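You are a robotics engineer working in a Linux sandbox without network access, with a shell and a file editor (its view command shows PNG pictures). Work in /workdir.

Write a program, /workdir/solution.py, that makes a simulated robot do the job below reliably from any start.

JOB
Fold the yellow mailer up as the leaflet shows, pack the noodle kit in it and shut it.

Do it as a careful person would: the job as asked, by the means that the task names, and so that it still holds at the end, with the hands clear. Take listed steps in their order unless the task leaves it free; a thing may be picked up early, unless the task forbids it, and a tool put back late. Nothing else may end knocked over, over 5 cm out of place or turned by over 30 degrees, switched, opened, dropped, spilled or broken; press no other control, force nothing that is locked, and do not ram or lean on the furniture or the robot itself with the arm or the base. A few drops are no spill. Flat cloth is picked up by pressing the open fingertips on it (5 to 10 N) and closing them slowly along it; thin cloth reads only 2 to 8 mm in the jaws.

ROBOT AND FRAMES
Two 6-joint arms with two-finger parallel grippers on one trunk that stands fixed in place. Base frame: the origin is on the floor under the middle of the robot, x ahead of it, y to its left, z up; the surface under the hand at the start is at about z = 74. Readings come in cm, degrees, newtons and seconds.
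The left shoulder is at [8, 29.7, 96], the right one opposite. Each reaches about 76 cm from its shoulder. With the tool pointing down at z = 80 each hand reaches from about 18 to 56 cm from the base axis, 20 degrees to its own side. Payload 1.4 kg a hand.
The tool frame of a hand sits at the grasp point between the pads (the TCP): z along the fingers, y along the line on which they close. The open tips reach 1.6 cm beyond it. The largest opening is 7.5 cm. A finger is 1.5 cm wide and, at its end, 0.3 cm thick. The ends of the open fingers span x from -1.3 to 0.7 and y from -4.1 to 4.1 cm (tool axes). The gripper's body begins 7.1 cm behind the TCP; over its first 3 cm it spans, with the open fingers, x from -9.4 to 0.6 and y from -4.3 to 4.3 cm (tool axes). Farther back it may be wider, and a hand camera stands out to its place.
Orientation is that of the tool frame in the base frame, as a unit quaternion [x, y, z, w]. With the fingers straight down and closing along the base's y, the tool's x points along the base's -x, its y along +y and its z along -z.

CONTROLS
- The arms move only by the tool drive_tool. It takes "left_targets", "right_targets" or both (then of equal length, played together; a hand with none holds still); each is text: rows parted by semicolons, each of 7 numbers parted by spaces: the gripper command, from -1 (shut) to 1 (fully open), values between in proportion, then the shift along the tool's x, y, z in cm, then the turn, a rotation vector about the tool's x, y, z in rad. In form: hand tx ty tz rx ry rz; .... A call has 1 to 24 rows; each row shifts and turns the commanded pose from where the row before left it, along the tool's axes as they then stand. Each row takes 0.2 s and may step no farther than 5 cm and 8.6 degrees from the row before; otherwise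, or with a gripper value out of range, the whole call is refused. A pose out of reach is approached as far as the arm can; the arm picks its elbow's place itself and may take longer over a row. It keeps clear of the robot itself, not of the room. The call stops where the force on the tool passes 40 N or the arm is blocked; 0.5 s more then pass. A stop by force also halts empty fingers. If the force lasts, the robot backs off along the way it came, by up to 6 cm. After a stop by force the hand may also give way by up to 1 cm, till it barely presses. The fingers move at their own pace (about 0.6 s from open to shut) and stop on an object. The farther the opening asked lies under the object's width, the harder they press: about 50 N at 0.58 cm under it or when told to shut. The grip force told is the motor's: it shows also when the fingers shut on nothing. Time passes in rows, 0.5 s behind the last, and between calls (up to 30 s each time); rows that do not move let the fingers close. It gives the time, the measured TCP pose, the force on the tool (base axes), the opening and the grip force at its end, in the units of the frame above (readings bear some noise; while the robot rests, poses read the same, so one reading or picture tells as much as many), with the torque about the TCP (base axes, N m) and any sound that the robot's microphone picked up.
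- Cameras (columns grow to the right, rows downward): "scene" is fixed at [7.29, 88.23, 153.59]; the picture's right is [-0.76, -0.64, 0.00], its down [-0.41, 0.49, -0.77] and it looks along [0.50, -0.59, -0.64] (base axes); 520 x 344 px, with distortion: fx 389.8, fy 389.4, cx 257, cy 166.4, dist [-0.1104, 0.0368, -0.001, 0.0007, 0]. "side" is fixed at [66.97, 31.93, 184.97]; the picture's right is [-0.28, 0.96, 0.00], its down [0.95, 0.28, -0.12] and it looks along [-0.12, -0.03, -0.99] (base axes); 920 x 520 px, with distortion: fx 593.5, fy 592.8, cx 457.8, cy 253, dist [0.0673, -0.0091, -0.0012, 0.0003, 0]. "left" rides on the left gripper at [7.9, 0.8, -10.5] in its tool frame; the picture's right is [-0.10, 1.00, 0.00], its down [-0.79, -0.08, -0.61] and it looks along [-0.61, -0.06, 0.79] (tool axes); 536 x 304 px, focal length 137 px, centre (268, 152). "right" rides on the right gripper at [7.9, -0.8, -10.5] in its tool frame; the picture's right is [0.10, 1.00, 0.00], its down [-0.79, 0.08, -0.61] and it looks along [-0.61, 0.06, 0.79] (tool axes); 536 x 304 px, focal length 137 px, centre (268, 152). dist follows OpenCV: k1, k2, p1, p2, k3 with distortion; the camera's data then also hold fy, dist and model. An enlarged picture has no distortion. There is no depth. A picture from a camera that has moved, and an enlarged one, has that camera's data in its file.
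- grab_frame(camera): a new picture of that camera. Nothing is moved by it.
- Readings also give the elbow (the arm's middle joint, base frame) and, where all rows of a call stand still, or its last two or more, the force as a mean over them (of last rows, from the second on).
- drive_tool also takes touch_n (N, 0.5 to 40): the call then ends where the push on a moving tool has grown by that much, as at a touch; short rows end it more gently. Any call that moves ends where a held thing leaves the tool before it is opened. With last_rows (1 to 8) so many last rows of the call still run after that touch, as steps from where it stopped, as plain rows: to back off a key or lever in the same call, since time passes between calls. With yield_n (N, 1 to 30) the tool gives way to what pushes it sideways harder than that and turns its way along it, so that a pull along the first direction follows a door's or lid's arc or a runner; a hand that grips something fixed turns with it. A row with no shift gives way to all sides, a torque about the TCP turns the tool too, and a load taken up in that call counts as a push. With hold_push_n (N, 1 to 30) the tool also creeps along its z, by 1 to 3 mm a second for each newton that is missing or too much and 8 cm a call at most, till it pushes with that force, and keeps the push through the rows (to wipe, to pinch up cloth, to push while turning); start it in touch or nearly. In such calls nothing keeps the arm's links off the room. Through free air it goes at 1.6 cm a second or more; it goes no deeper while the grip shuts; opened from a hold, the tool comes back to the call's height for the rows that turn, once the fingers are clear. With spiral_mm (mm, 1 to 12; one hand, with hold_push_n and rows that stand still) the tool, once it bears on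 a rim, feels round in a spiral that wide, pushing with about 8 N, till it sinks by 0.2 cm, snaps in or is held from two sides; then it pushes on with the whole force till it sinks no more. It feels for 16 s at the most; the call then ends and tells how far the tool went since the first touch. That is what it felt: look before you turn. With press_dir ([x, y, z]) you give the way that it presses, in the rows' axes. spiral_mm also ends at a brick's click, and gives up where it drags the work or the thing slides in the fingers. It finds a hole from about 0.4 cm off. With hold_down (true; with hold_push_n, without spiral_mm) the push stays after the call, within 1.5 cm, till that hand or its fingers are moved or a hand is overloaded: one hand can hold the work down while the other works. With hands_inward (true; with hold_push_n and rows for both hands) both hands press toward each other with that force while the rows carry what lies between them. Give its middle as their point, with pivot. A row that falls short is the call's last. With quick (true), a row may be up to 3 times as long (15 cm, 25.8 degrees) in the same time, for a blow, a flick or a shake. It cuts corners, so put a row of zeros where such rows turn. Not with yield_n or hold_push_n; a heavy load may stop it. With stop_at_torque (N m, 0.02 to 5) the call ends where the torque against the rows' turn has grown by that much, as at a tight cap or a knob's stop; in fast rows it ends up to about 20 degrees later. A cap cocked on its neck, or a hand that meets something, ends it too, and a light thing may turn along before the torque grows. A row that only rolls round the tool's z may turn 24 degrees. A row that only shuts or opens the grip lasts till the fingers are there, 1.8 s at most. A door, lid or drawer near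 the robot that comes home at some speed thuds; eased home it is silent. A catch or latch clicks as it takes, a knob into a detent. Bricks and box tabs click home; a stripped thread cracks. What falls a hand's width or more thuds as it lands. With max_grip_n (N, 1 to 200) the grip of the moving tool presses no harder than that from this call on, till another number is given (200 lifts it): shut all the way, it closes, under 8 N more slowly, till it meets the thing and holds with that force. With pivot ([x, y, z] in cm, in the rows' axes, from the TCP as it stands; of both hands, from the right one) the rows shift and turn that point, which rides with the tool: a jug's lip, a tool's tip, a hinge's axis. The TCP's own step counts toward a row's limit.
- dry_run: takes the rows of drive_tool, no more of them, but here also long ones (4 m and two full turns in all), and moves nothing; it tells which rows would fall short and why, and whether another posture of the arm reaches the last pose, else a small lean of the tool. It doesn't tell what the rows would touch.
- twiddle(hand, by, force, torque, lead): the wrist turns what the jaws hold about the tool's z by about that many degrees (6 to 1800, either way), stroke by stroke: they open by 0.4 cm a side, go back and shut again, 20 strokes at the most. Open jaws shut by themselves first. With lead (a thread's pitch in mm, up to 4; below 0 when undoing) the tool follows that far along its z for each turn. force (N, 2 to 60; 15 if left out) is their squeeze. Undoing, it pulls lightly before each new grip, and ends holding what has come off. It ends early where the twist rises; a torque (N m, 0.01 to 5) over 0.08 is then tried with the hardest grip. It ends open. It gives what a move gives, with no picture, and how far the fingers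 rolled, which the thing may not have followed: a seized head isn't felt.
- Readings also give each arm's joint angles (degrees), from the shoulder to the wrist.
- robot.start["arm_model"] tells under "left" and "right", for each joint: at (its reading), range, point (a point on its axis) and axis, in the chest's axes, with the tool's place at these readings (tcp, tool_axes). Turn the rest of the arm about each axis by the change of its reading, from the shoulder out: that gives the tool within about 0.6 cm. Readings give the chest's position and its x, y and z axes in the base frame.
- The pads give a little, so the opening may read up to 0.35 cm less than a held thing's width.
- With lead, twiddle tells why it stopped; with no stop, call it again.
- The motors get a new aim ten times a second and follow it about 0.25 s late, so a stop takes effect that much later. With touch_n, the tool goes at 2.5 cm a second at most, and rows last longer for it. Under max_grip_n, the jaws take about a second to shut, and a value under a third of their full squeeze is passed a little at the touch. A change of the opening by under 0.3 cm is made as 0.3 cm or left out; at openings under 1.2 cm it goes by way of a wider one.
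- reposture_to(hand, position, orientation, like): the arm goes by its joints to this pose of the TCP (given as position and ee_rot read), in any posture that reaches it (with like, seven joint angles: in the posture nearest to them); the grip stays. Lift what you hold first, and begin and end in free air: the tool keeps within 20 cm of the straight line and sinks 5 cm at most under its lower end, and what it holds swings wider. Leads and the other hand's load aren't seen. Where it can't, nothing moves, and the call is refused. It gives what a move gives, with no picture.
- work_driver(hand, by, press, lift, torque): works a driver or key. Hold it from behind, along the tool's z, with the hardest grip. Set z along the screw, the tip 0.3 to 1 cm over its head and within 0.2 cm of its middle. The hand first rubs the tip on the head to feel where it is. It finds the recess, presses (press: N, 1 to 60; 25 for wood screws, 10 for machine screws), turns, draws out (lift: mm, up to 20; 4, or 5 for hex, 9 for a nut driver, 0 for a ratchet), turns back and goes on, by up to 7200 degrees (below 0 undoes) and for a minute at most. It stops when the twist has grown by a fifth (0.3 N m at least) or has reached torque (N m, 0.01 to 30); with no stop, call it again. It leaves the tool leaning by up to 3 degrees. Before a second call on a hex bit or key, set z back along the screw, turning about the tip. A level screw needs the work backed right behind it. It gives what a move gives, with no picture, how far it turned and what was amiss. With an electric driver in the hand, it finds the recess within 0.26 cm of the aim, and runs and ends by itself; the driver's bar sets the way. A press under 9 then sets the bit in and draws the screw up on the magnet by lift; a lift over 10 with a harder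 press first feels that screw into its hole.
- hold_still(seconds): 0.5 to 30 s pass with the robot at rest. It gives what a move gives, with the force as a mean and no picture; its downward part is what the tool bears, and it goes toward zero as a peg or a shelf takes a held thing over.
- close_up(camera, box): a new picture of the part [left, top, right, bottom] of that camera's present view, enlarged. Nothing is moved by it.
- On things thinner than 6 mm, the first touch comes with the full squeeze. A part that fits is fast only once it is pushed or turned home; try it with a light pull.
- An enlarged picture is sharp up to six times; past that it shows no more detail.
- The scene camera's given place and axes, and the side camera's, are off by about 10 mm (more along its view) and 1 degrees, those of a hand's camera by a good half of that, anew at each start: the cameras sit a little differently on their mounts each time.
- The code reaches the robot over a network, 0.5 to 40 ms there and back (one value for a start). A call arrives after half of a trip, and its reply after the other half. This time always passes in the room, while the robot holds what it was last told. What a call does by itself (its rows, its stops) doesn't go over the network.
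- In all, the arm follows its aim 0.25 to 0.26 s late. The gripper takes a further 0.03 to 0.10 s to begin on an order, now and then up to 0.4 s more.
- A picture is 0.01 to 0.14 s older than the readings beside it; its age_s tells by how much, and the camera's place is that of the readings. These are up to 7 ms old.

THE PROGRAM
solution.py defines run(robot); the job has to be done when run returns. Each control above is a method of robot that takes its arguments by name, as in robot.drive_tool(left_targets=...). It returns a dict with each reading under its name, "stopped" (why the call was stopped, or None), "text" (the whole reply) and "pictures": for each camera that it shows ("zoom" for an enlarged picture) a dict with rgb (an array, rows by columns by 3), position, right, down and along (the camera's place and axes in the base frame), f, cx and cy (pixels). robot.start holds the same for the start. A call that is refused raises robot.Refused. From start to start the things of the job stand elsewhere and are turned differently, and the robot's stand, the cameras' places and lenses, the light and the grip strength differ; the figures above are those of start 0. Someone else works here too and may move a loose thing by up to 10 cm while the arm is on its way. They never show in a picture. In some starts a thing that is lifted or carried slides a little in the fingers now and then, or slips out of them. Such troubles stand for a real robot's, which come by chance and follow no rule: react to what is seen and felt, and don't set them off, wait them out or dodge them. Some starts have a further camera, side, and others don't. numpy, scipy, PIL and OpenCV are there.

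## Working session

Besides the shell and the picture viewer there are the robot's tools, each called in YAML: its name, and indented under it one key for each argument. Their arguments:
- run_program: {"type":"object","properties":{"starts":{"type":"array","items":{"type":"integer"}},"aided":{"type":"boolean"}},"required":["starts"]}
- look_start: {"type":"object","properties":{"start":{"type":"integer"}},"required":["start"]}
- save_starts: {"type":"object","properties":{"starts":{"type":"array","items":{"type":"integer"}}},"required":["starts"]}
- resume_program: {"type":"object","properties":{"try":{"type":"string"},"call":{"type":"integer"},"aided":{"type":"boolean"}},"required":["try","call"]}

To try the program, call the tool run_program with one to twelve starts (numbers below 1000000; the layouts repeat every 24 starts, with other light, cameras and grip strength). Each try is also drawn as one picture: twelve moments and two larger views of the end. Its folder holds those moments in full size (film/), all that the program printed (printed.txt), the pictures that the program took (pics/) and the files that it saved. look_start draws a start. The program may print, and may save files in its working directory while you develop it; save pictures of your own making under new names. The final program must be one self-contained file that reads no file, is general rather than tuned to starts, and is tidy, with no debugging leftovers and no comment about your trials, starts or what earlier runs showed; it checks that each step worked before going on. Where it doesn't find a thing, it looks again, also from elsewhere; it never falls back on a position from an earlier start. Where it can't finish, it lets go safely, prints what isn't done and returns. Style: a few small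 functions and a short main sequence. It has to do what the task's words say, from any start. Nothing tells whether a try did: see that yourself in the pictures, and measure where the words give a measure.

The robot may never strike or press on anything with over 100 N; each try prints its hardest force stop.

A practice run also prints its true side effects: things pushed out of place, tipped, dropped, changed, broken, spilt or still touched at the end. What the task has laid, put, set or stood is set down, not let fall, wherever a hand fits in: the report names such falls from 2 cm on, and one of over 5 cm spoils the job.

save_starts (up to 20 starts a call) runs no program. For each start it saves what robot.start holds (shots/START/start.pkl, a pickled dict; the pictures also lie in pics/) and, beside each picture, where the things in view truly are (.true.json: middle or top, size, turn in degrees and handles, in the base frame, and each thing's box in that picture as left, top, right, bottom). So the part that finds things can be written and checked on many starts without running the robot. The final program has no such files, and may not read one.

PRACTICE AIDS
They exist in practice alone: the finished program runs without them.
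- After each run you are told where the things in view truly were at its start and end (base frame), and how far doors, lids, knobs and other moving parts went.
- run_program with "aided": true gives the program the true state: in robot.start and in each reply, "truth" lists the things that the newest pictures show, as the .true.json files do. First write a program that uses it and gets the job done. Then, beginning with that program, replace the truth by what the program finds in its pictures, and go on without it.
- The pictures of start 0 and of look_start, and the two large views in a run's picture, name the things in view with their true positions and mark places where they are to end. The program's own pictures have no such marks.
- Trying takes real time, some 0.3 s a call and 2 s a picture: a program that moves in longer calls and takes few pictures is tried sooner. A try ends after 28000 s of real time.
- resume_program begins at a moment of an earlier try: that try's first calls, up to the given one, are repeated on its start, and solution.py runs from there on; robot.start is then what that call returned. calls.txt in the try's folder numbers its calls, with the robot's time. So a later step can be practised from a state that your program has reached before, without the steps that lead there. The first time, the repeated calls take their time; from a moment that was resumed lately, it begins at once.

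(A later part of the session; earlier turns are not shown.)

run_program:
  starts: [113,114,115,116,117,118,119,120,121,122,123,124]

```text
start 113: the program ran to its end; ended at 1119 s after 538 calls; force stops 0; side effects: none; picture: runs/165_start113/film.png
truly, at the start (base frame, cm): yellow mailer middle [37.7, 4.2, 74.1], turned -75.0 degrees; noodle kit middle [39.2, -22.9, 76.0], turned 86.0 degrees; yellow mailer inside top [38.1, 4.3, 74.2], turned -75.0 degrees; yellow mailer left outer wall middle [34.1, 17.4, 74.1], turned to 0.0 degrees (shut 90.0, open 0.0); yellow mailer left front ear middle [25.0, 14.5, 74.1], turned to 0.0 degrees (shut 90.0, open 0.0); yellow mailer left wall top middle [33.2, 20.6, 74.1], turned to -0.0 degrees (shut 90.0, open 0.0); yellow mailer left inner wall middle [32.4, 23.8, 74.1], turned to -0.0 degrees (shut 90.0, open 0.0); yellow mailer front wall middle [28.4, 1.6, 74.1], turned to 0.0 degrees (shut 90.0, open 0.0); yellow mailer left back ear middle [43.4, 19.5, 74.1], turned to 0.0 degrees (shut 90.0, open 0.0); yellow mailer right front ear middle [32.0, -11.2, 74.1], turned to 0.0 degrees (shut 90.0, open 0.0); yellow mailer right inner wall middle [43.1, -15.4, 74.1], turned to -0.0 degrees (shut 90.0, open 0.0); yellow mailer right wall top middle [42.2, -12.2, 74.1], turned to -0.0 degrees (shut 90.0, open 0.0); yellow mailer back wall middle [47.1, 6.7, 74.1], turned to -0.0 degrees (shut 90.0, open 0.0); yellow mailer right outer wall middle [41.3, -9.0, 74.1], turned to 0.0 degrees (shut 90.0, open 0.0); yellow mailer left lid wing middle [53.4, 21.0, 74.1], turned to 0.0 degrees (shut 90.0, open 0.0); yellow mailer right back ear middle [50.4, -6.1, 74.1], turned to 0.0 degrees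 (shut 90.0, open 0.0)
truly, at the end (base frame, cm): yellow mailer middle [43.1, 0.1, 74.1], turned -89.0 degrees; noodle kit middle [42.5, -0.4, 76.1], turned 91.0 degrees; yellow mailer inside top [43.5, 0.1, 74.2], turned -89.0 degrees; yellow mailer left wall top middle [43.0, 10.4, 80.3], turned to 88.3 degrees (shut 90.0, open 0.0); yellow mailer right wall top middle [43.2, -10.3, 80.3], turned to 87.0 degrees (shut 90.0, open 0.0); yellow mailer left outer wall middle [43.0, 10.7, 77.2], turned to 89.6 degrees (shut 90.0, open 0.0); yellow mailer left lid wing middle [42.9, 9.8, 77.7], turned to 91.1 degrees (shut 90.0, open 0.0); yellow mailer left inner wall middle [43.0, 10.1, 77.3], turned to 91.0 degrees (shut 90.0, open 0.0); yellow mailer left back ear middle [46.6, 10.4, 77.0], turned to 89.6 degrees (shut 90.0, open 0.0); yellow mailer right outer wall middle [43.2, -10.5, 77.2], turned to 89.6 degrees (shut 90.0, open 0.0); yellow mailer right lid wing middle [43.1, -9.7, 77.7], turned to 90.5 degrees (shut 90.0, open 0.0); yellow mailer left front ear middle [39.3, 10.4, 77.1], turned to 89.6 degrees (shut 90.0, open 0.0); yellow mailer right inner wall middle [43.2, -10.0, 77.3], turned to 92.3 degrees (shut 90.0, open 0.0); yellow mailer right back ear middle [46.8, -10.3, 77.0], turned to 89.6 degrees (shut 90.0, open 0.0); yellow mailer right front ear middle [39.5, -10.3, 77.1], turned to 89.6 degrees (shut 90.0, open 0.0); yellow mailer lid middle [43.2, 0.1, 80.1], turned to 91.5 degrees (shut 90.0, open 0.0)
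truly, parts that move: yellow mailer left outer wall turns from 90 (shut) to 0 (open) degrees: 0 at the start, 0 to 90.4 on the way, 89.6 at the end; yellow mailer left front ear turns from 90 (shut) to 0 (open) degrees: 0 at the start, -11 to 151.3 on the way, 89.6 at the end; yellow mailer left wall top turns from 90 (shut) to 0 (open) degrees: -0 at the start, -0 to 103.3 on the way, 88.3 at the end; yellow mailer left inner wall turns from 90 (shut) to 0 (open) degrees: -0 at the start, -0 to 113.5 on the way, 91 at the end; yellow mailer front wall turns from 90 (shut) to 0 (open) degrees: 0 at the start, 0 to 143.4 on the way, 89.4 at the end; yellow mailer left back ear turns from 90 (shut) to 0 (open) degrees: 0 at the start, -22.2 to 149.2 on the way, 89.6 at the end; yellow mailer right front ear turns from 90 (shut) to 0 (open) degrees: 0 at the start, -11 to 150.9 on the way, 89.6 at the end; yellow mailer right inner wall turns from 90 (shut) to 0 (open) degrees: -0 at the start, -0 to 106 on the way, 92.3 at the end
The noodle kit is packed and the mailer is shut.

start 114: the program ran to its end; ended at 1179 s after 570 calls; force stops 0; side effects: none; picture: runs/165_start114/film.png
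truly, at the start (base frame, cm): yellow mailer middle [41.1, 21.1, 74.1], turned -108.0 degrees; noodle kit middle [53.3, -15.8, 75.9], turned -18.0 degrees; yellow mailer inside top [41.5, 21.0, 74.2], turned -108.0 degrees; yellow mailer front wall middle [31.9, 24.0, 74.1], turned to 0.0 degrees (shut 90.0, open 0.0); yellow mailer right front ear middle [28.0, 11.3, 74.1], turned to -0.0 degrees (shut 90.0, open 0.0); yellow mailer left front ear middle [36.0, 36.7, 74.1], turned to -0.0 degrees (shut 90.0, open 0.0); yellow mailer right outer wall middle [37.0, 8.0, 74.1], turned to 0.0 degrees (shut 90.0, open 0.0); yellow mailer left outer wall middle [45.2, 34.1, 74.1], turned to 0.0 degrees (shut 90.0, open 0.0); yellow mailer right wall top middle [35.9, 4.9, 74.1], turned to 0.0 degrees (shut 90.0, open 0.0); yellow mailer back wall middle [50.3, 18.2, 74.1], turned to -0.0 degrees (shut 90.0, open 0.0); yellow mailer left wall top middle [46.2, 37.3, 74.1], turned to 0.0 degrees (shut 90.0, open 0.0); yellow mailer right inner wall middle [35.0, 1.7, 74.1], turned to 0.0 degrees (shut 90.0, open 0.0); yellow mailer left inner wall middle [47.2, 40.5, 74.1], turned to 0.0 degrees (shut 90.0, open 0.0); yellow mailer right back ear middle [46.2, 5.5, 74.1], turned to 0.0 degrees (shut 90.0, open 0.0); yellow mailer left back ear middle [54.2, 30.9, 74.1], turned to 0.0 degrees (shut 90.0, open 0.0); yellow mailer lid middle [59.5, 15.3, 74.1], turned to 0.0 degrees (shut 90.0, open 0.0)
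truly, at the end (base frame, cm): yellow mailer middle [43.1, 0.0, 74.1], turned -88.0 degrees; noodle kit middle [42.3, -0.3, 76.1], turned 93.0 degrees; yellow mailer inside top [43.5, 0.0, 74.2], turned -88.0 degrees; yellow mailer left wall top middle [42.7, 10.3, 80.3], turned to 86.9 degrees (shut 90.0, open 0.0); yellow mailer right wall top middle [43.4, -10.4, 80.3], turned to 87.7 degrees (shut 90.0, open 0.0); yellow mailer left outer wall middle [42.7, 10.6, 77.2], turned to 89.6 degrees (shut 90.0, open 0.0); yellow mailer right outer wall middle [43.5, -10.6, 77.2], turned to 89.6 degrees (shut 90.0, open 0.0); yellow mailer left back ear middle [46.4, 10.5, 77.0], turned to 89.6 degrees (shut 90.0, open 0.0); yellow mailer left lid wing middle [42.7, 9.7, 77.7], turned to 91.1 degrees (shut 90.0, open 0.0); yellow mailer right lid wing middle [43.3, -9.8, 77.7], turned to 90.4 degrees (shut 90.0, open 0.0); yellow mailer left inner wall middle [42.8, 10.1, 77.3], turned to 92.5 degrees (shut 90.0, open 0.0); yellow mailer right inner wall middle [43.4, -10.1, 77.3], turned to 91.6 degrees (shut 90.0, open 0.0); yellow mailer right back ear middle [47.1, -10.3, 77.0], turned to 89.6 degrees (shut 90.0, open 0.0); yellow mailer right front ear middle [39.8, -10.5, 77.1], turned to 89.6 degrees (shut 90.0, open 0.0); yellow mailer left front ear middle [39.1, 10.2, 77.1], turned to 89.6 degrees (shut 90.0, open 0.0); yellow mailer lid middle [43.2, 0.0, 80.1], turned to 91.5 degrees (shut 90.0, open 0.0)
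truly, parts that move: yellow mailer front wall turns from 90 (shut) to 0 (open) degrees: 0 at the start, 0 to 141.5 on the way, 89.4 at the end; yellow mailer right front ear turns from 90 (shut) to 0 (open) degrees: -0 at the start, -7.3 to 152.9 on the way, 89.6 at the end; yellow mailer left front ear turns from 90 (shut) to 0 (open) degrees: -0 at the start, -7.3 to 150.9 on the way, 89.6 at the end; yellow mailer right outer wall turns from 90 (shut) to 0 (open) degrees: 0 at the start, 0 to 90.4 on the way, 89.6 at the end; yellow mailer left outer wall turns from 90 (shut) to 0 (open) degrees: 0 at the start, 0 to 90.4 on the way, 89.6 at the end; yellow mailer right wall top turns from 90 (shut) to 0 (open) degrees: 0 at the start, -0.1 to 103.7 on the way, 87.7 at the end; yellow mailer back wall turns from 90 (shut) to 0 (open) degrees: -0 at the start, -0 to 149.3 on the way, 90.3 at the end; yellow mailer left wall top turns from 90 (shut) to 0 (open) degrees: 0 at the start, 0 to 103.8 on the way, 86.9 at the end
The noodle kit is packed and the mailer is shut.

start 115: the program ran to its end; ended at 1170 s after 564 calls; force stops 0; side effects: none; picture: runs/165_start115/film.png
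truly, at the start (base frame, cm): yellow mailer middle [42.7, 20.5, 74.1], turned -60.0 degrees; noodle kit middle [64.4, -8.4, 75.9], turned 161.0 degrees; yellow mailer inside top [43.0, 20.7, 74.2], turned -60.0 degrees; yellow mailer front wall middle [34.3, 15.8, 74.1], turned to 0.0 degrees (shut 90.0, open 0.0); yellow mailer left front ear middle [27.8, 27.4, 74.1], turned to -0.0 degrees (shut 90.0, open 0.0); yellow mailer left outer wall middle [35.9, 32.5, 74.1], turned to 0.0 degrees (shut 90.0, open 0.0); yellow mailer left wall top middle [34.3, 35.4, 74.1], turned to 0.0 degrees (shut 90.0, open 0.0); yellow mailer left inner wall middle [32.6, 38.2, 74.1], turned to 0.0 degrees (shut 90.0, open 0.0); yellow mailer back wall middle [51.1, 25.3, 74.1], turned to -0.0 degrees (shut 90.0, open 0.0); yellow mailer left back ear middle [44.4, 36.8, 74.1], turned to 0.0 degrees (shut 90.0, open 0.0); yellow mailer right front ear middle [40.9, 4.3, 74.1], turned to -0.0 degrees (shut 90.0, open 0.0); yellow mailer right outer wall middle [49.4, 8.6, 74.1], turned to 0.0 degrees (shut 90.0, open 0.0); yellow mailer right wall top middle [51.1, 5.7, 74.1], turned to 0.0 degrees (shut 90.0, open 0.0); yellow mailer right back ear middle [57.5, 13.7, 74.1], turned to 0.0 degrees (shut 90.0, open 0.0); yellow mailer lid middle [59.5, 30.1, 74.1], turned to 0.0 degrees (shut 90.0, open 0.0); yellow mailer right inner wall middle [52.7, 2.9, 74.1], turned to 0.0 degrees (shut 90.0, open 0.0)
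truly, at the end (base frame, cm): yellow mailer middle [43.5, 0.0, 74.1], turned -90.0 degrees; noodle kit middle [42.9, 0.2, 76.1], turned -89.0 degrees; yellow mailer inside top [43.9, 0.0, 74.2], turned -90.0 degrees; yellow mailer left wall top middle [43.6, 10.3, 80.3], turned to 86.8 degrees (shut 90.0, open 0.0); yellow mailer right wall top middle [43.4, -10.4, 80.3], turned to 86.9 degrees (shut 90.0, open 0.0); yellow mailer left outer wall middle [43.6, 10.6, 77.2], turned to 89.6 degrees (shut 90.0, open 0.0); yellow mailer left lid wing middle [43.5, 9.7, 77.7], turned to 90.9 degrees (shut 90.0, open 0.0); yellow mailer right outer wall middle [43.4, -10.6, 77.2], turned to 89.6 degrees (shut 90.0, open 0.0); yellow mailer left inner wall middle [43.6, 10.1, 77.3], turned to 92.5 degrees (shut 90.0, open 0.0); yellow mailer left back ear middle [47.2, 10.3, 77.0], turned to 89.6 degrees (shut 90.0, open 0.0); yellow mailer right lid wing middle [43.3, -9.8, 77.7], turned to 90.6 degrees (shut 90.0, open 0.0); yellow mailer right back ear middle [47.1, -10.4, 77.0], turned to 89.6 degrees (shut 90.0, open 0.0); yellow mailer right inner wall middle [43.4, -10.1, 77.3], turned to 92.4 degrees (shut 90.0, open 0.0); yellow mailer left front ear middle [39.9, 10.3, 77.1], turned to 89.6 degrees (shut 90.0, open 0.0); yellow mailer right front ear middle [39.8, -10.4, 77.1], turned to 89.6 degrees (shut 90.0, open 0.0); yellow mailer lid middle [43.6, 0.0, 80.1], turned to 91.5 degrees (shut 90.0, open 0.0)
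truly, parts that move: yellow mailer front wall turns from 90 (shut) to 0 (open) degrees: 0 at the start, -0.1 to 140.8 on the way, 89.4 at the end; yellow mailer left front ear turns from 90 (shut) to 0 (open) degrees: -0 at the start, -6 to 152.8 on the way, 89.6 at the end; yellow mailer left outer wall turns from 90 (shut) to 0 (open) degrees: 0 at the start, 0 to 90.4 on the way, 89.6 at the end; yellow mailer left wall top turns from 90 (shut) to 0 (open) degrees: 0 at the start, -0.6 to 103.8 on the way, 86.8 at the end; yellow mailer left inner wall turns from 90 (shut) to 0 (open) degrees: 0 at the start, -0.7 to 108.5 on the way, 92.5 at the end; yellow mailer back wall turns from 90 (shut) to 0 (open) degrees: -0 at the start, -0 to 149.6 on the way, 90.3 at the end; yellow mailer left back ear turns from 90 (shut) to 0 (open) degrees: 0 at the start, -27.7 to 153.5 on the way, 89.6 at the end; yellow mailer right front ear turns from 90 (shut) to 0 (open) degrees: -0 at the start, -6 to 152 on the way, 89.6 at the end
The noodle kit is packed and the mailer is shut.

start 116: the program ran to its end; ended at 1219 s after 576 calls; force stops 0; side effects: none; picture: runs/165_start116/film.png
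truly, at the start (base frame, cm): yellow mailer middle [44.3, 9.9, 74.1], turned -27.0 degrees; noodle kit middle [41.8, -23.4, 75.9], turned -87.0 degrees; yellow mailer inside top [44.5, 10.2, 74.2], turned -27.0 degrees; yellow mailer left outer wall middle [32.1, 16.1, 74.1], turned to -0.0 degrees (shut 90.0, open 0.0); yellow mailer left wall top middle [29.1, 17.6, 74.1], turned to -0.0 degrees (shut 90.0, open 0.0); yellow mailer left back ear middle [36.8, 24.4, 74.1], turned to 0.0 degrees (shut 90.0, open 0.0); yellow mailer left inner wall middle [26.2, 19.0, 74.1], turned to -0.0 degrees (shut 90.0, open 0.0); yellow mailer left front ear middle [28.2, 7.4, 74.1], turned to -0.0 degrees (shut 90.0, open 0.0); yellow mailer back wall middle [48.7, 18.5, 74.1], turned to -0.0 degrees (shut 90.0, open 0.0); yellow mailer left lid wing middle [42.3, 32.8, 74.1], turned to 0.0 degrees (shut 90.0, open 0.0); yellow mailer front wall middle [40.0, 1.2, 74.1], turned to 0.0 degrees (shut 90.0, open 0.0); yellow mailer lid middle [53.0, 27.1, 74.1], turned to 0.0 degrees (shut 90.0, open 0.0); yellow mailer right outer wall middle [56.6, 3.7, 74.1], turned to 0.0 degrees (shut 90.0, open 0.0); yellow mailer right back ear middle [60.5, 12.4, 74.1], turned to 0.0 degrees (shut 90.0, open 0.0); yellow mailer right front ear middle [51.9, -4.6, 74.1], turned to -0.0 degrees (shut 90.0, open 0.0); yellow mailer tuck flap middle [57.2, 35.4, 74.1], turned to -0.0 degrees (shut 90.0, open 0.0)
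truly, at the end (base frame, cm): yellow mailer middle [43.0, 0.5, 74.1], turned -90.0 degrees; noodle kit middle [42.4, 0.5, 76.1], turned -89.0 degrees; yellow mailer inside top [43.4, 0.5, 74.2], turned -90.0 degrees; yellow mailer left wall top middle [43.0, 10.8, 80.3], turned to 88.0 degrees (shut 90.0, open 0.0); yellow mailer right wall top middle [43.0, -9.9, 80.3], turned to 87.2 degrees (shut 90.0, open 0.0); yellow mailer left outer wall middle [43.0, 11.1, 77.2], turned to 89.6 degrees (shut 90.0, open 0.0); yellow mailer left lid wing middle [42.9, 10.2, 77.7], turned to 91.3 degrees (shut 90.0, open 0.0); yellow mailer left inner wall middle [43.0, 10.5, 77.3], turned to 91.3 degrees (shut 90.0, open 0.0); yellow mailer left front ear middle [39.3, 10.8, 77.1], turned to 89.6 degrees (shut 90.0, open 0.0); yellow mailer right outer wall middle [43.0, -10.1, 77.2], turned to 89.6 degrees (shut 90.0, open 0.0); yellow mailer right lid wing middle [42.9, -9.3, 77.7], turned to 90.8 degrees (shut 90.0, open 0.0); yellow mailer right inner wall middle [43.0, -9.6, 77.3], turned to 92.2 degrees (shut 90.0, open 0.0); yellow mailer right back ear middle [46.6, -9.9, 77.0], turned to 89.6 degrees (shut 90.0, open 0.0); yellow mailer right front ear middle [39.4, -9.9, 77.1], turned to 89.6 degrees (shut 90.0, open 0.0); yellow mailer lid middle [43.1, 0.5, 80.1], turned to 91.5 degrees (shut 90.0, open 0.0); yellow mailer tuck flap middle [36.6, 0.4, 77.1], turned to 88.1 degrees (shut 90.0, open 0.0)
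truly, parts that move: yellow mailer left outer wall turns from 90 (shut) to 0 (open) degrees: -0 at the start, -0.1 to 90.4 on the way, 89.6 at the end; yellow mailer left wall top turns from 90 (shut) to 0 (open) degrees: -0 at the start, -0.1 to 103.4 on the way, 88 at the end; yellow mailer left back ear turns from 90 (shut) to 0 (open) degrees: 0 at the start, -26 to 153.4 on the way, 89.6 at the end; yellow mailer left inner wall turns from 90 (shut) to 0 (open) degrees: -0 at the start, -0 to 104.2 on the way, 91.3 at the end; yellow mailer left front ear turns from 90 (shut) to 0 (open) degrees: -0 at the start, -17.9 to 156.7 on the way, 89.6 at the end; yellow mailer back wall turns from 90 (shut) to 0 (open) degrees: -0 at the start, -0 to 148.5 on the way, 90.4 at the end; yellow mailer left lid wing turns from 90 (shut) to 0 (open) degrees: 0 at the start, -17.4 to 153.9 on the way, 91.3 at the end; yellow mailer front wall turns from 90 (shut) to 0 (open) degrees: 0 at the start, -1.1 to 145.8 on the way, 89.4 at the end
The noodle kit is packed and the mailer is shut.

start 117: the program ran to its end; ended at 1133 s after 549 calls; force stops 0; side effects: none; picture: runs/165_start117/film.png
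truly, at the start (base frame, cm): yellow mailer middle [44.4, -7.2, 74.1], turned -38.0 degrees; noodle kit middle [38.6, -31.6, 75.9], turned 46.0 degrees; yellow mailer inside top [44.7, -6.9, 74.2], turned -38.0 degrees; yellow mailer left inner wall middle [28.4, 5.2, 74.1], turned to 0.0 degrees (shut 90.0, open 0.0); yellow mailer left wall top middle [31.0, 3.2, 74.1], turned to 0.0 degrees (shut 90.0, open 0.0); yellow mailer left outer wall middle [33.6, 1.1, 74.1], turned to 0.0 degrees (shut 90.0, open 0.0); yellow mailer left front ear middle [28.0, -6.6, 74.1], turned to -0.0 degrees (shut 90.0, open 0.0); yellow mailer left back ear middle [39.8, 8.5, 74.1], turned to 0.0 degrees (shut 90.0, open 0.0); yellow mailer left lid wing middle [46.8, 15.6, 74.1], turned to 0.0 degrees (shut 90.0, open 0.0); yellow mailer front wall middle [38.5, -14.9, 74.1], turned to 0.0 degrees (shut 90.0, open 0.0); yellow mailer back wall middle [50.4, 0.4, 74.1], turned to -0.0 degrees (shut 90.0, open 0.0); yellow mailer right front ear middle [49.1, -22.9, 74.1], turned to -0.0 degrees (shut 90.0, open 0.0); yellow mailer lid middle [56.2, 8.0, 74.1], turned to 0.0 degrees (shut 90.0, open 0.0); yellow mailer right outer wall middle [55.2, -15.6, 74.1], turned to 0.0 degrees (shut 90.0, open 0.0); yellow mailer right wall top middle [57.9, -17.7, 74.1], turned to 0.0 degrees (shut 90.0, open 0.0); yellow mailer right inner wall middle [60.5, -19.7, 74.1], turned to 0.0 degrees (shut 90.0, open 0.0)
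truly, at the end (base frame, cm): yellow mailer middle [43.5, 0.3, 74.1], turned -91.0 degrees; noodle kit middle [42.5, -0.2, 76.1], turned 92.0 degrees; yellow mailer inside top [43.9, 0.3, 74.2], turned -91.0 degrees; yellow mailer left wall top middle [43.6, 10.7, 80.3], turned to 88.3 degrees (shut 90.0, open 0.0); yellow mailer right wall top middle [43.3, -10.0, 80.3], turned to 87.3 degrees (shut 90.0, open 0.0); yellow mailer left outer wall middle [43.6, 10.9, 77.2], turned to 89.6 degrees (shut 90.0, open 0.0); yellow mailer left lid wing middle [43.5, 10.0, 77.7], turned to 91.4 degrees (shut 90.0, open 0.0); yellow mailer left inner wall middle [43.6, 10.4, 77.3], turned to 91.0 degrees (shut 90.0, open 0.0); yellow mailer left back ear middle [47.2, 10.7, 77.0], turned to 89.6 degrees (shut 90.0, open 0.0); yellow mailer left front ear middle [39.9, 10.7, 77.1], turned to 89.6 degrees (shut 90.0, open 0.0); yellow mailer right outer wall middle [43.3, -10.3, 77.2], turned to 89.6 degrees (shut 90.0, open 0.0); yellow mailer right lid wing middle [43.2, -9.4, 77.7], turned to 91.0 degrees (shut 90.0, open 0.0); yellow mailer right back ear middle [46.9, -10.1, 77.0], turned to 89.6 degrees (shut 90.0, open 0.0); yellow mailer right inner wall middle [43.3, -9.7, 77.3], turned to 92.1 degrees (shut 90.0, open 0.0); yellow mailer right front ear middle [39.7, -10.0, 77.1], turned to 89.6 degrees (shut 90.0, open 0.0); yellow mailer lid middle [43.5, 0.3, 80.1], turned to 91.5 degrees (shut 90.0, open 0.0)
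truly, parts that move: yellow mailer left inner wall turns from 90 (shut) to 0 (open) degrees: 0 at the start, -0.2 to 109.1 on the way, 91 at the end; yellow mailer left wall top turns from 90 (shut) to 0 (open) degrees: 0 at the start, -0.4 to 103.7 on the way, 88.3 at the end; yellow mailer left outer wall turns from 90 (shut) to 0 (open) degrees: 0 at the start, 0 to 90.4 on the way, 89.6 at the end; yellow mailer left front ear turns from 90 (shut) to 0 (open) degrees: -0 at the start, -5.6 to 151.4 on the way, 89.6 at the end; yellow mailer left back ear turns from 90 (shut) to 0 (open) degrees: 0 at the start, -23.6 to 153.6 on the way, 89.6 at the end; yellow mailer left lid wing turns from 90 (shut) to 0 (open) degrees: 0 at the start, -17.3 to 153.7 on the way, 91.4 at the end; yellow mailer front wall turns from 90 (shut) to 0 (open) degrees: 0 at the start, 0 to 140.6 on the way, 89.4 at the end; yellow mailer back wall turns from 90 (shut) to 0 (open) degrees: -0 at the start, -0.1 to 147.7 on the way, 90.3 at the end
The noodle kit is packed and the mailer is shut.

start 118: the program ran to its end; ended at 1144 s after 548 calls; force stops 0; side effects: none; picture: runs/165_start118/film.png
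truly, at the start (base frame, cm): yellow mailer middle [35.2, 12.1, 74.1], turned -93.0 degrees; noodle kit middle [42.1, -12.8, 76.0], turned 96.0 degrees; yellow mailer inside top [35.6, 12.1, 74.2], turned -93.0 degrees; yellow mailer front wall middle [25.5, 12.6, 74.1], turned to 0.0 degrees (shut 90.0, open 0.0); yellow mailer left front ear middle [26.3, 25.9, 74.1], turned to 0.0 degrees (shut 90.0, open 0.0); yellow mailer left outer wall middle [35.8, 25.8, 74.1], turned to 0.0 degrees (shut 90.0, open 0.0); yellow mailer left wall top middle [36.0, 29.1, 74.1], turned to 0.0 degrees (shut 90.0, open 0.0); yellow mailer back wall middle [44.9, 11.7, 74.1], turned to 0.0 degrees (shut 90.0, open 0.0); yellow mailer left inner wall middle [36.2, 32.4, 74.1], turned to 0.0 degrees (shut 90.0, open 0.0); yellow mailer right front ear middle [25.0, -0.7, 74.1], turned to -0.0 degrees (shut 90.0, open 0.0); yellow mailer left back ear middle [45.4, 24.9, 74.1], turned to 0.0 degrees (shut 90.0, open 0.0); yellow mailer right outer wall middle [34.5, -1.6, 74.1], turned to 0.0 degrees (shut 90.0, open 0.0); yellow mailer right wall top middle [34.4, -4.9, 74.1], turned to -0.0 degrees (shut 90.0, open 0.0); yellow mailer right back ear middle [44.1, -1.6, 74.1], turned to -0.0 degrees (shut 90.0, open 0.0); yellow mailer right inner wall middle [34.2, -8.2, 74.1], turned to -0.0 degrees (shut 90.0, open 0.0); yellow mailer lid middle [54.5, 11.2, 74.1], turned to 0.0 degrees (shut 90.0, open 0.0)
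truly, at the end (base frame, cm): yellow mailer middle [43.3, 0.2, 74.1], turned -91.0 degrees; noodle kit middle [42.9, 0.3, 76.1], turned 91.0 degrees; yellow mailer inside top [43.7, 0.2, 74.2], turned -91.0 degrees; yellow mailer left wall top middle [43.4, 10.5, 80.3], turned to 87.6 degrees (shut 90.0, open 0.0); yellow mailer right wall top middle [43.1, -10.2, 80.3], turned to 87.3 degrees (shut 90.0, open 0.0); yellow mailer left outer wall middle [43.4, 10.8, 77.2], turned to 89.6 degrees (shut 90.0, open 0.0); yellow mailer left lid wing middle [43.3, 9.9, 77.7], turned to 90.3 degrees (shut 90.0, open 0.0); yellow mailer left inner wall middle [43.4, 10.3, 77.3], turned to 91.7 degrees (shut 90.0, open 0.0); yellow mailer left back ear middle [47.0, 10.5, 77.0], turned to 89.6 degrees (shut 90.0, open 0.0); yellow mailer right outer wall middle [43.1, -10.4, 77.2], turned to 89.6 degrees (shut 90.0, open 0.0); yellow mailer left front ear middle [39.7, 10.6, 77.1], turned to 89.6 degrees (shut 90.0, open 0.0); yellow mailer right lid wing middle [43.1, -9.5, 77.7], turned to 91.5 degrees (shut 90.0, open 0.0); yellow mailer right back ear middle [46.8, -10.2, 77.0], turned to 89.6 degrees (shut 90.0, open 0.0); yellow mailer right inner wall middle [43.1, -9.9, 77.3], turned to 92.0 degrees (shut 90.0, open 0.0); yellow mailer right front ear middle [39.5, -10.1, 77.1], turned to 89.6 degrees (shut 90.0, open 0.0); yellow mailer lid middle [43.3, 0.2, 80.1], turned to 91.4 degrees (shut 90.0, open 0.0)
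truly, parts that move: yellow mailer front wall turns from 90 (shut) to 0 (open) degrees: 0 at the start, 0 to 142.5 on the way, 89.4 at the end; yellow mailer left front ear turns from 90 (shut) to 0 (open) degrees: 0 at the start, -9.1 to 152.5 on the way, 89.6 at the end; yellow mailer left outer wall turns from 90 (shut) to 0 (open) degrees: 0 at the start, 0 to 90.4 on the way, 89.6 at the end; yellow mailer left wall top turns from 90 (shut) to 0 (open) degrees: 0 at the start, 0 to 103.9 on the way, 87.6 at the end; yellow mailer back wall turns from 90 (shut) to 0 (open) degrees: 0 at the start, 0 to 150.4 on the way, 90.4 at the end; yellow mailer left inner wall turns from 90 (shut) to 0 (open) degrees: 0 at the start, 0 to 105.9 on the way, 91.7 at the end; yellow mailer right front ear turns from 90 (shut) to 0 (open) degrees: -0 at the start, -9.1 to 150.9 on the way, 89.6 at the end; yellow mailer left back ear turns from 90 (shut) to 0 (open) degrees: 0 at the start, -27.9 to 153.3 on the way, 89.6 at the end
The noodle kit is packed and the mailer is shut.

start 119: the program ran to its end; ended at 1248 s after 613 calls; force stops 0; side effects: none; picture: runs/165_start119/film.png
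truly, at the start (base frame, cm): yellow mailer middle [46.8, 17.3, 74.1], turned -137.0 degrees; noodle kit middle [58.9, -24.4, 75.9], turned -83.0 degrees; yellow mailer inside top [47.0, 17.0, 74.2], turned -137.0 degrees; yellow mailer right front ear middle [30.5, 15.1, 74.1], turned to -0.0 degrees (shut 90.0, open 0.0); yellow mailer right outer wall middle [36.8, 7.9, 74.1], turned to 0.0 degrees (shut 90.0, open 0.0); yellow mailer front wall middle [40.1, 24.3, 74.1], turned to 0.0 degrees (shut 90.0, open 0.0); yellow mailer right wall top middle [34.4, 5.6, 74.1], turned to 0.0 degrees (shut 90.0, open 0.0); yellow mailer right inner wall middle [32.0, 3.3, 74.1], turned to 0.0 degrees (shut 90.0, open 0.0); yellow mailer right back ear middle [43.7, 1.2, 74.1], turned to 0.0 degrees (shut 90.0, open 0.0); yellow mailer back wall middle [53.4, 10.2, 74.1], turned to -0.0 degrees (shut 90.0, open 0.0); yellow mailer left front ear middle [49.9, 33.4, 74.1], turned to -0.0 degrees (shut 90.0, open 0.0); yellow mailer left outer wall middle [56.7, 26.7, 74.1], turned to 0.0 degrees (shut 90.0, open 0.0); yellow mailer right lid wing middle [51.4, -5.2, 74.1], turned to 0.0 degrees (shut 90.0, open 0.0); yellow mailer left wall top middle [59.1, 29.0, 74.1], turned to 0.0 degrees (shut 90.0, open 0.0); yellow mailer left back ear middle [63.0, 19.5, 74.1], turned to 0.0 degrees (shut 90.0, open 0.0); yellow mailer lid middle [60.0, 3.3, 74.1], turned to 0.0 degrees (shut 90.0, open 0.0)
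truly, at the end (base frame, cm): yellow mailer middle [43.2, -0.4, 74.1], turned -91.0 degrees; noodle kit middle [42.6, -0.9, 76.1], turned -92.0 degrees; yellow mailer inside top [43.6, -0.4, 74.2], turned -91.0 degrees; yellow mailer left wall top middle [43.4, 10.0, 80.3], turned to 87.5 degrees (shut 90.0, open 0.0); yellow mailer right wall top middle [43.0, -10.8, 80.3], turned to 88.3 degrees (shut 90.0, open 0.0); yellow mailer left outer wall middle [43.4, 10.2, 77.2], turned to 89.6 degrees (shut 90.0, open 0.0); yellow mailer right outer wall middle [43.0, -11.0, 77.2], turned to 89.6 degrees (shut 90.0, open 0.0); yellow mailer left lid wing middle [43.3, 9.4, 77.7], turned to 89.7 degrees (shut 90.0, open 0.0); yellow mailer right lid wing middle [42.9, -10.1, 77.7], turned to 90.3 degrees (shut 90.0, open 0.0); yellow mailer left inner wall middle [43.4, 9.7, 77.3], turned to 91.9 degrees (shut 90.0, open 0.0); yellow mailer right back ear middle [46.6, -10.8, 77.0], turned to 89.6 degrees (shut 90.0, open 0.0); yellow mailer right inner wall middle [43.0, -10.5, 77.3], turned to 91.0 degrees (shut 90.0, open 0.0); yellow mailer left back ear middle [47.0, 9.9, 77.0], turned to 89.6 degrees (shut 90.0, open 0.0); yellow mailer left front ear middle [39.7, 10.0, 77.1], turned to 89.6 degrees (shut 90.0, open 0.0); yellow mailer right front ear middle [39.4, -10.7, 77.1], turned to 89.6 degrees (shut 90.0, open 0.0); yellow mailer lid middle [43.3, -0.4, 80.1], turned to 91.5 degrees (shut 90.0, open 0.0)
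truly, parts that move: yellow mailer right front ear turns from 90 (shut) to 0 (open) degrees: -0 at the start, -15 to 155 on the way, 89.6 at the end; yellow mailer right outer wall turns from 90 (shut) to 0 (open) degrees: 0 at the start, -0.1 to 90.4 on the way, 89.6 at the end; yellow mailer front wall turns from 90 (shut) to 0 (open) degrees: 0 at the start, 0 to 145.4 on the way, 89.4 at the end; yellow mailer right wall top turns from 90 (shut) to 0 (open) degrees: 0 at the start, 0 to 103.3 on the way, 88.3 at the end; yellow mailer right inner wall turns from 90 (shut) to 0 (open) degrees: 0 at the start, 0 to 112.3 on the way, 91 at the end; yellow mailer right back ear turns from 90 (shut) to 0 (open) degrees: 0 at the start, -23.4 to 152.9 on the way, 89.6 at the end; yellow mailer back wall turns from 90 (shut) to 0 (open) degrees: -0 at the start, -0 to 147.6 on the way, 90.3 at the end; yellow mailer left front ear turns from 90 (shut) to 0 (open) degrees: -0 at the start, -15 to 157.8 on the way, 89.6 at the end
The noodle kit is packed and the mailer is shut.

start 120: the program ran to its end; ended at 664 s after 302 calls; force stops 0; side effects: none; picture: runs/165_start120/film.png
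truly, at the start (base frame, cm): yellow mailer middle [39.9, 20.8, 74.1], turned -85.0 degrees; noodle kit middle [71.5, -6.4, 75.9], turned 150.0 degrees; yellow mailer inside top [40.2, 20.8, 74.2], turned -85.0 degrees; yellow mailer left outer wall middle [38.7, 34.4, 74.1], turned to 0.0 degrees (shut 90.0, open 0.0); yellow mailer left wall top middle [38.5, 37.7, 74.1], turned to 0.0 degrees (shut 90.0, open 0.0); yellow mailer left front ear middle [29.2, 33.3, 74.1], turned to -0.0 degrees (shut 90.0, open 0.0); yellow mailer left inner wall middle [38.2, 41.0, 74.1], turned to 0.0 degrees (shut 90.0, open 0.0); yellow mailer left back ear middle [48.3, 34.8, 74.1], turned to 0.0 degrees (shut 90.0, open 0.0); yellow mailer front wall middle [30.2, 20.0, 74.1], turned to 0.0 degrees (shut 90.0, open 0.0); yellow mailer back wall middle [49.5, 21.6, 74.1], turned to -0.0 degrees (shut 90.0, open 0.0); yellow mailer left lid wing middle [58.3, 34.4, 74.1], turned to 0.0 degrees (shut 90.0, open 0.0); yellow mailer right outer wall middle [41.0, 7.1, 74.1], turned to 0.0 degrees (shut 90.0, open 0.0); yellow mailer lid middle [59.1, 22.4, 74.1], turned to 0.0 degrees (shut 90.0, open 0.0); yellow mailer right front ear middle [31.4, 6.7, 74.1], turned to -0.0 degrees (shut 90.0, open 0.0); yellow mailer right back ear middle [50.5, 8.3, 74.1], turned to 0.0 degrees (shut 90.0, open 0.0); yellow mailer right wall top middle [41.2, 3.8, 74.1], turned to 0.0 degrees (shut 90.0, open 0.0)
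truly, at the end (base frame, cm): yellow mailer middle [39.9, 20.8, 74.1], turned -85.0 degrees; noodle kit middle [67.4, -6.8, 75.9], turned 157.0 degrees; yellow mailer inside top [40.2, 20.8, 74.2], turned -85.0 degrees; yellow mailer left front ear middle [29.2, 33.3, 74.1], turned to -0.0 degrees (shut 90.0, open 0.0); yellow mailer left inner wall middle [38.2, 41.0, 74.1], turned to 0.0 degrees (shut 90.0, open 0.0); yellow mailer left wall top middle [38.5, 37.7, 74.1], turned to 0.0 degrees (shut 90.0, open 0.0); yellow mailer left outer wall middle [38.7, 34.4, 74.1], turned to 0.0 degrees (shut 90.0, open 0.0); yellow mailer front wall middle [30.2, 20.0, 74.1], turned to 0.0 degrees (shut 90.0, open 0.0); yellow mailer left back ear middle [48.3, 34.8, 74.1], turned to 0.0 degrees (shut 90.0, open 0.0); yellow mailer right inner wall middle [41.5, 0.5, 74.1], turned to 0.0 degrees (shut 90.0, open 0.0); yellow mailer right wall top middle [41.2, 3.8, 74.1], turned to 0.0 degrees (shut 90.0, open 0.0); yellow mailer back wall middle [49.5, 21.6, 74.1], turned to -0.0 degrees (shut 90.0, open 0.0); yellow mailer right outer wall middle [41.0, 7.1, 74.1], turned to 0.0 degrees (shut 90.0, open 0.0); yellow mailer right front ear middle [31.4, 6.7, 74.1], turned to -0.0 degrees (shut 90.0, open 0.0); yellow mailer left lid wing middle [58.3, 34.4, 74.1], turned to 0.0 degrees (shut 90.0, open 0.0); yellow mailer right back ear middle [50.5, 8.3, 74.1], turned to 0.0 degrees (shut 90.0, open 0.0)
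truly, parts that move: yellow mailer left outer wall turns from 90 (shut) to 0 (open) degrees: 0 at the start, 0 to 0 on the way, 0 at the end; yellow mailer left wall top turns from 90 (shut) to 0 (open) degrees: 0 at the start, 0 to 0 on the way, 0 at the end; yellow mailer left front ear turns from 90 (shut) to 0 (open) degrees: -0 at the start, -0 to -0 on the way, -0 at the end; yellow mailer left inner wall turns from 90 (shut) to 0 (open) degrees: 0 at the start, 0 to 0 on the way, 0 at the end; yellow mailer left back ear turns from 90 (shut) to 0 (open) degrees: 0 at the start, 0 to 0 on the way, 0 at the end; yellow mailer front wall turns from 90 (shut) to 0 (open) degrees: 0 at the start, 0 to 0 on the way, 0 at the end; yellow mailer back wall turns from 90 (shut) to 0 (open) degrees: -0 at the start, -0 to -0 on the way, -0 at the end; yellow mailer left lid wing turns from 90 (shut) to 0 (open) degrees: 0 at the start, 0 to 0 on the way, 0 at the end
The job is not finished; a move was cut short: stopped in row 21 (right hand): the arm was blocked; the commanded pose is now the measured one.

start 121: the program ran to its end; ended at 1262 s after 609 calls; force stops 0; side effects: none; picture: runs/165_start121/film.png
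truly, at the start (base frame, cm): yellow mailer middle [51.2, 14.7, 74.1], turned 30.0 degrees; noodle kit middle [54.0, -11.8, 75.9], turned -44.0 degrees; yellow mailer inside top [51.0, 15.1, 74.2], turned 30.0 degrees; yellow mailer left lid wing middle [31.0, 25.6, 74.1], turned to 0.0 degrees (shut 90.0, open 0.0); yellow mailer left back ear middle [35.0, 16.4, 74.1], turned to 0.0 degrees (shut 90.0, open 0.0); yellow mailer lid middle [41.6, 31.4, 74.1], turned to 0.0 degrees (shut 90.0, open 0.0); yellow mailer back wall middle [46.4, 23.1, 74.1], turned to -0.0 degrees (shut 90.0, open 0.0); yellow mailer left outer wall middle [39.4, 7.9, 74.1], turned to -0.0 degrees (shut 90.0, open 0.0); yellow mailer left wall top middle [36.5, 6.2, 74.1], turned to 0.0 degrees (shut 90.0, open 0.0); yellow mailer tuck flap middle [37.0, 39.5, 74.1], turned to 0.0 degrees (shut 90.0, open 0.0); yellow mailer left inner wall middle [33.7, 4.6, 74.1], turned to -0.0 degrees (shut 90.0, open 0.0); yellow mailer right lid wing middle [52.0, 37.7, 74.1], turned to 0.0 degrees (shut 90.0, open 0.0); yellow mailer left front ear middle [44.5, -0.2, 74.1], turned to -0.0 degrees (shut 90.0, open 0.0); yellow mailer right back ear middle [58.0, 29.7, 74.1], turned to 0.0 degrees (shut 90.0, open 0.0); yellow mailer front wall middle [56.1, 6.4, 74.1], turned to 0.0 degrees (shut 90.0, open 0.0); yellow mailer right outer wall middle [63.1, 21.6, 74.1], turned to 0.0 degrees (shut 90.0, open 0.0)
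truly, at the end (base frame, cm): yellow mailer middle [43.2, 0.5, 74.1], turned -90.0 degrees; noodle kit middle [42.6, 0.3, 76.1], turned 92.0 degrees; yellow mailer inside top [43.6, 0.5, 74.2], turned -90.0 degrees; yellow mailer left wall top middle [43.1, 10.8, 80.3], turned to 87.9 degrees (shut 90.0, open 0.0); yellow mailer right wall top middle [43.3, -9.9, 80.3], turned to 87.0 degrees (shut 90.0, open 0.0); yellow mailer left outer wall middle [43.1, 11.1, 77.2], turned to 89.6 degrees (shut 90.0, open 0.0); yellow mailer left lid wing middle [43.0, 10.1, 77.7], turned to 91.6 degrees (shut 90.0, open 0.0); yellow mailer left back ear middle [46.7, 10.8, 77.0], turned to 89.6 degrees (shut 90.0, open 0.0); yellow mailer left inner wall middle [43.1, 10.5, 77.3], turned to 91.5 degrees (shut 90.0, open 0.0); yellow mailer right outer wall middle [43.3, -10.1, 77.2], turned to 89.6 degrees (shut 90.0, open 0.0); yellow mailer left front ear middle [39.4, 10.8, 77.1], turned to 89.6 degrees (shut 90.0, open 0.0); yellow mailer right lid wing middle [43.2, -9.3, 77.7], turned to 90.7 degrees (shut 90.0, open 0.0); yellow mailer right inner wall middle [43.3, -9.6, 77.3], turned to 92.3 degrees (shut 90.0, open 0.0); yellow mailer right back ear middle [46.9, -9.9, 77.0], turned to 89.6 degrees (shut 90.0, open 0.0); yellow mailer right front ear middle [39.6, -9.9, 77.1], turned to 89.6 degrees (shut 90.0, open 0.0); yellow mailer lid middle [43.3, 0.5, 80.1], turned to 91.5 degrees (shut 90.0, open 0.0)
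truly, parts that move: yellow mailer left lid wing turns from 90 (shut) to 0 (open) degrees: 0 at the start, -16.6 to 154.3 on the way, 91.6 at the end; yellow mailer left back ear turns from 90 (shut) to 0 (open) degrees: 0 at the start, -27.1 to 155 on the way, 89.6 at the end; yellow mailer lid turns from 90 (shut) to 0 (open) degrees: 0 at the start, -8.7 to 91.5 on the way, 91.5 at the end; yellow mailer back wall turns from 90 (shut) to 0 (open) degrees: -0 at the start, -0 to 148.9 on the way, 90.3 at the end; yellow mailer left outer wall turns from 90 (shut) to 0 (open) degrees: -0 at the start, -0.5 to 90.4 on the way, 89.6 at the end; yellow mailer left wall top turns from 90 (shut) to 0 (open) degrees: 0 at the start, 0 to 103.8 on the way, 87.9 at the end; yellow mailer tuck flap turns from 90 (shut) to 0 (open) degrees: 0 at the start, 0 to 122.8 on the way, 88.1 at the end; yellow mailer left inner wall turns from 90 (shut) to 0 (open) degrees: -0 at the start, -0 to 98.2 on the way, 91.5 at the end
The noodle kit is packed and the mailer is shut.

start 122: the program ran to its end; ended at 1124 s after 533 calls; force stops 0; side effects: none; picture: runs/165_start122/film.png
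truly, at the start (base frame, cm): yellow mailer middle [46.1, 30.6, 74.1], turned 26.0 degrees; noodle kit middle [48.4, -11.9, 75.9], turned -155.0 degrees; yellow mailer inside top [45.9, 31.0, 74.2], turned 26.0 degrees; yellow mailer left back ear middle [29.9, 33.5, 74.1], turned to 0.0 degrees (shut 90.0, open 0.0); yellow mailer left lid wing middle [26.7, 43.0, 74.1], turned to 0.0 degrees (shut 90.0, open 0.0); yellow mailer left outer wall middle [33.7, 24.7, 74.1], turned to -0.0 degrees (shut 90.0, open 0.0); yellow mailer back wall middle [41.9, 39.4, 74.1], turned to -0.0 degrees (shut 90.0, open 0.0); yellow mailer left wall top middle [30.7, 23.3, 74.1], turned to -0.0 degrees (shut 90.0, open 0.0); yellow mailer lid middle [37.7, 48.0, 74.1], turned to 0.0 degrees (shut 90.0, open 0.0); yellow mailer left inner wall middle [27.8, 21.8, 74.1], turned to -0.0 degrees (shut 90.0, open 0.0); yellow mailer tuck flap middle [33.7, 56.4, 74.1], turned to 0.0 degrees (shut 90.0, open 0.0); yellow mailer left front ear middle [38.2, 16.3, 74.1], turned to -0.0 degrees (shut 90.0, open 0.0); yellow mailer front wall middle [50.3, 21.9, 74.1], turned to 0.0 degrees (shut 90.0, open 0.0); yellow mailer right lid wing middle [48.5, 53.5, 74.1], turned to 0.0 degrees (shut 90.0, open 0.0); yellow mailer right back ear middle [53.9, 45.0, 74.1], turned to 0.0 degrees (shut 90.0, open 0.0); yellow mailer right outer wall middle [58.4, 36.6, 74.1], turned to 0.0 degrees (shut 90.0, open 0.0)
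truly, at the end (base frame, cm): yellow mailer middle [43.6, 0.3, 74.1], turned -92.0 degrees; noodle kit middle [43.0, 0.4, 76.1], turned -92.0 degrees; yellow mailer inside top [44.0, 0.3, 74.2], turned -92.0 degrees; yellow mailer left wall top middle [44.0, 10.7, 80.3], turned to 87.7 degrees (shut 90.0, open 0.0); yellow mailer right wall top middle [43.3, -10.0, 80.3], turned to 86.8 degrees (shut 90.0, open 0.0); yellow mailer left outer wall middle [44.0, 10.9, 77.2], turned to 89.6 degrees (shut 90.0, open 0.0); yellow mailer left lid wing middle [43.9, 10.1, 77.7], turned to 91.0 degrees (shut 90.0, open 0.0); yellow mailer left inner wall middle [44.0, 10.4, 77.3], turned to 91.6 degrees (shut 90.0, open 0.0); yellow mailer left back ear middle [47.6, 10.6, 77.0], turned to 89.6 degrees (shut 90.0, open 0.0); yellow mailer left front ear middle [40.3, 10.8, 77.1], turned to 89.6 degrees (shut 90.0, open 0.0); yellow mailer right outer wall middle [43.3, -10.2, 77.2], turned to 89.6 degrees (shut 90.0, open 0.0); yellow mailer right lid wing middle [43.2, -9.3, 77.7], turned to 91.7 degrees (shut 90.0, open 0.0); yellow mailer right back ear middle [46.9, -10.1, 77.0], turned to 89.6 degrees (shut 90.0, open 0.0); yellow mailer right inner wall middle [43.3, -9.7, 77.3], turned to 92.5 degrees (shut 90.0, open 0.0); yellow mailer right front ear middle [39.6, -9.9, 77.1], turned to 89.6 degrees (shut 90.0, open 0.0); yellow mailer lid middle [43.7, 0.3, 80.1], turned to 91.4 degrees (shut 90.0, open 0.0)
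truly, parts that move: yellow mailer left back ear turns from 90 (shut) to 0 (open) degrees: 0 at the start, -27.7 to 152.9 on the way, 89.6 at the end; yellow mailer left lid wing turns from 90 (shut) to 0 (open) degrees: 0 at the start, -14.9 to 153.3 on the way, 91 at the end; yellow mailer left outer wall turns from 90 (shut) to 0 (open) degrees: -0 at the start, -0 to 90.4 on the way, 89.6 at the end; yellow mailer back wall turns from 90 (shut) to 0 (open) degrees: -0 at the start, -0 to 150 on the way, 90.4 at the end; yellow mailer left wall top turns from 90 (shut) to 0 (open) degrees: -0 at the start, -0 to 103.5 on the way, 87.7 at the end; yellow mailer lid turns from 90 (shut) to 0 (open) degrees: 0 at the start, -9 to 91.5 on the way, 91.4 at the end; yellow mailer left inner wall turns from 90 (shut) to 0 (open) degrees: -0 at the start, -0 to 112.2 on the way, 91.6 at the end; yellow mailer tuck flap turns from 90 (shut) to 0 (open) degrees: 0 at the start, 0 to 125.5 on the way, 88.1 at the end
The noodle kit is packed and the mailer is shut.

start 123: the program ran to its end; ended at 1191 s after 579 calls; force stops 0; side effects: none; picture: runs/165_start123/film.png
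truly, at the start (base frame, cm): yellow mailer middle [38.8, 31.9, 74.1], turned -113.0 degrees; noodle kit middle [38.3, 3.0, 75.9], turned -150.0 degrees; yellow mailer inside top [39.2, 31.8, 74.2], turned -113.0 degrees; yellow mailer right front ear middle [24.8, 23.3, 74.1], turned to -0.0 degrees (shut 90.0, open 0.0); yellow mailer front wall middle [29.9, 35.6, 74.1], turned to 0.0 degrees (shut 90.0, open 0.0); yellow mailer right outer wall middle [33.5, 19.3, 74.1], turned to 0.0 degrees (shut 90.0, open 0.0); yellow mailer right wall top middle [32.2, 16.2, 74.1], turned to 0.0 degrees (shut 90.0, open 0.0); yellow mailer right inner wall middle [30.9, 13.2, 74.1], turned to 0.0 degrees (shut 90.0, open 0.0); yellow mailer left front ear middle [35.1, 47.9, 74.1], turned to -0.0 degrees (shut 90.0, open 0.0); yellow mailer right back ear middle [42.4, 15.9, 74.1], turned to 0.0 degrees (shut 90.0, open 0.0); yellow mailer back wall middle [47.7, 28.2, 74.1], turned to -0.0 degrees (shut 90.0, open 0.0); yellow mailer left outer wall middle [44.1, 44.5, 74.1], turned to 0.0 degrees (shut 90.0, open 0.0); yellow mailer left wall top middle [45.4, 47.6, 74.1], turned to 0.0 degrees (shut 90.0, open 0.0); yellow mailer left back ear middle [52.7, 40.5, 74.1], turned to 0.0 degrees (shut 90.0, open 0.0); yellow mailer left inner wall middle [46.6, 50.6, 74.1], turned to 0.0 degrees (shut 90.0, open 0.0); yellow mailer right lid wing middle [52.1, 13.2, 74.1], turned to 0.0 degrees (shut 90.0, open 0.0)
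truly, at the end (base frame, cm): yellow mailer middle [42.7, 0.8, 74.1], turned -88.0 degrees; noodle kit middle [41.9, 0.4, 76.1], turned -87.0 degrees; yellow mailer inside top [43.1, 0.8, 74.2], turned -88.0 degrees; yellow mailer left wall top middle [42.4, 11.2, 80.3], turned to 87.0 degrees (shut 90.0, open 0.0); yellow mailer right wall top middle [43.1, -9.6, 80.3], turned to 87.7 degrees (shut 90.0, open 0.0); yellow mailer left outer wall middle [42.4, 11.4, 77.2], turned to 89.6 degrees (shut 90.0, open 0.0); yellow mailer left back ear middle [46.0, 11.3, 77.0], turned to 89.6 degrees (shut 90.0, open 0.0); yellow mailer left lid wing middle [42.3, 10.5, 77.7], turned to 90.3 degrees (shut 90.0, open 0.0); yellow mailer left inner wall middle [42.4, 10.9, 77.3], turned to 92.3 degrees (shut 90.0, open 0.0); yellow mailer left front ear middle [38.7, 11.0, 77.1], turned to 89.6 degrees (shut 90.0, open 0.0); yellow mailer right outer wall middle [43.1, -9.8, 77.2], turned to 89.6 degrees (shut 90.0, open 0.0); yellow mailer right lid wing middle [43.0, -8.9, 77.7], turned to 91.2 degrees (shut 90.0, open 0.0); yellow mailer right inner wall middle [43.1, -9.3, 77.3], turned to 91.7 degrees (shut 90.0, open 0.0); yellow mailer right front ear middle [39.4, -9.7, 77.1], turned to 89.6 degrees (shut 90.0, open 0.0); yellow mailer lid middle [42.8, 0.8, 80.1], turned to 91.4 degrees (shut 90.0, open 0.0); yellow mailer back wall middle [49.3, 1.0, 77.2], turned to 90.4 degrees (shut 90.0, open 0.0)
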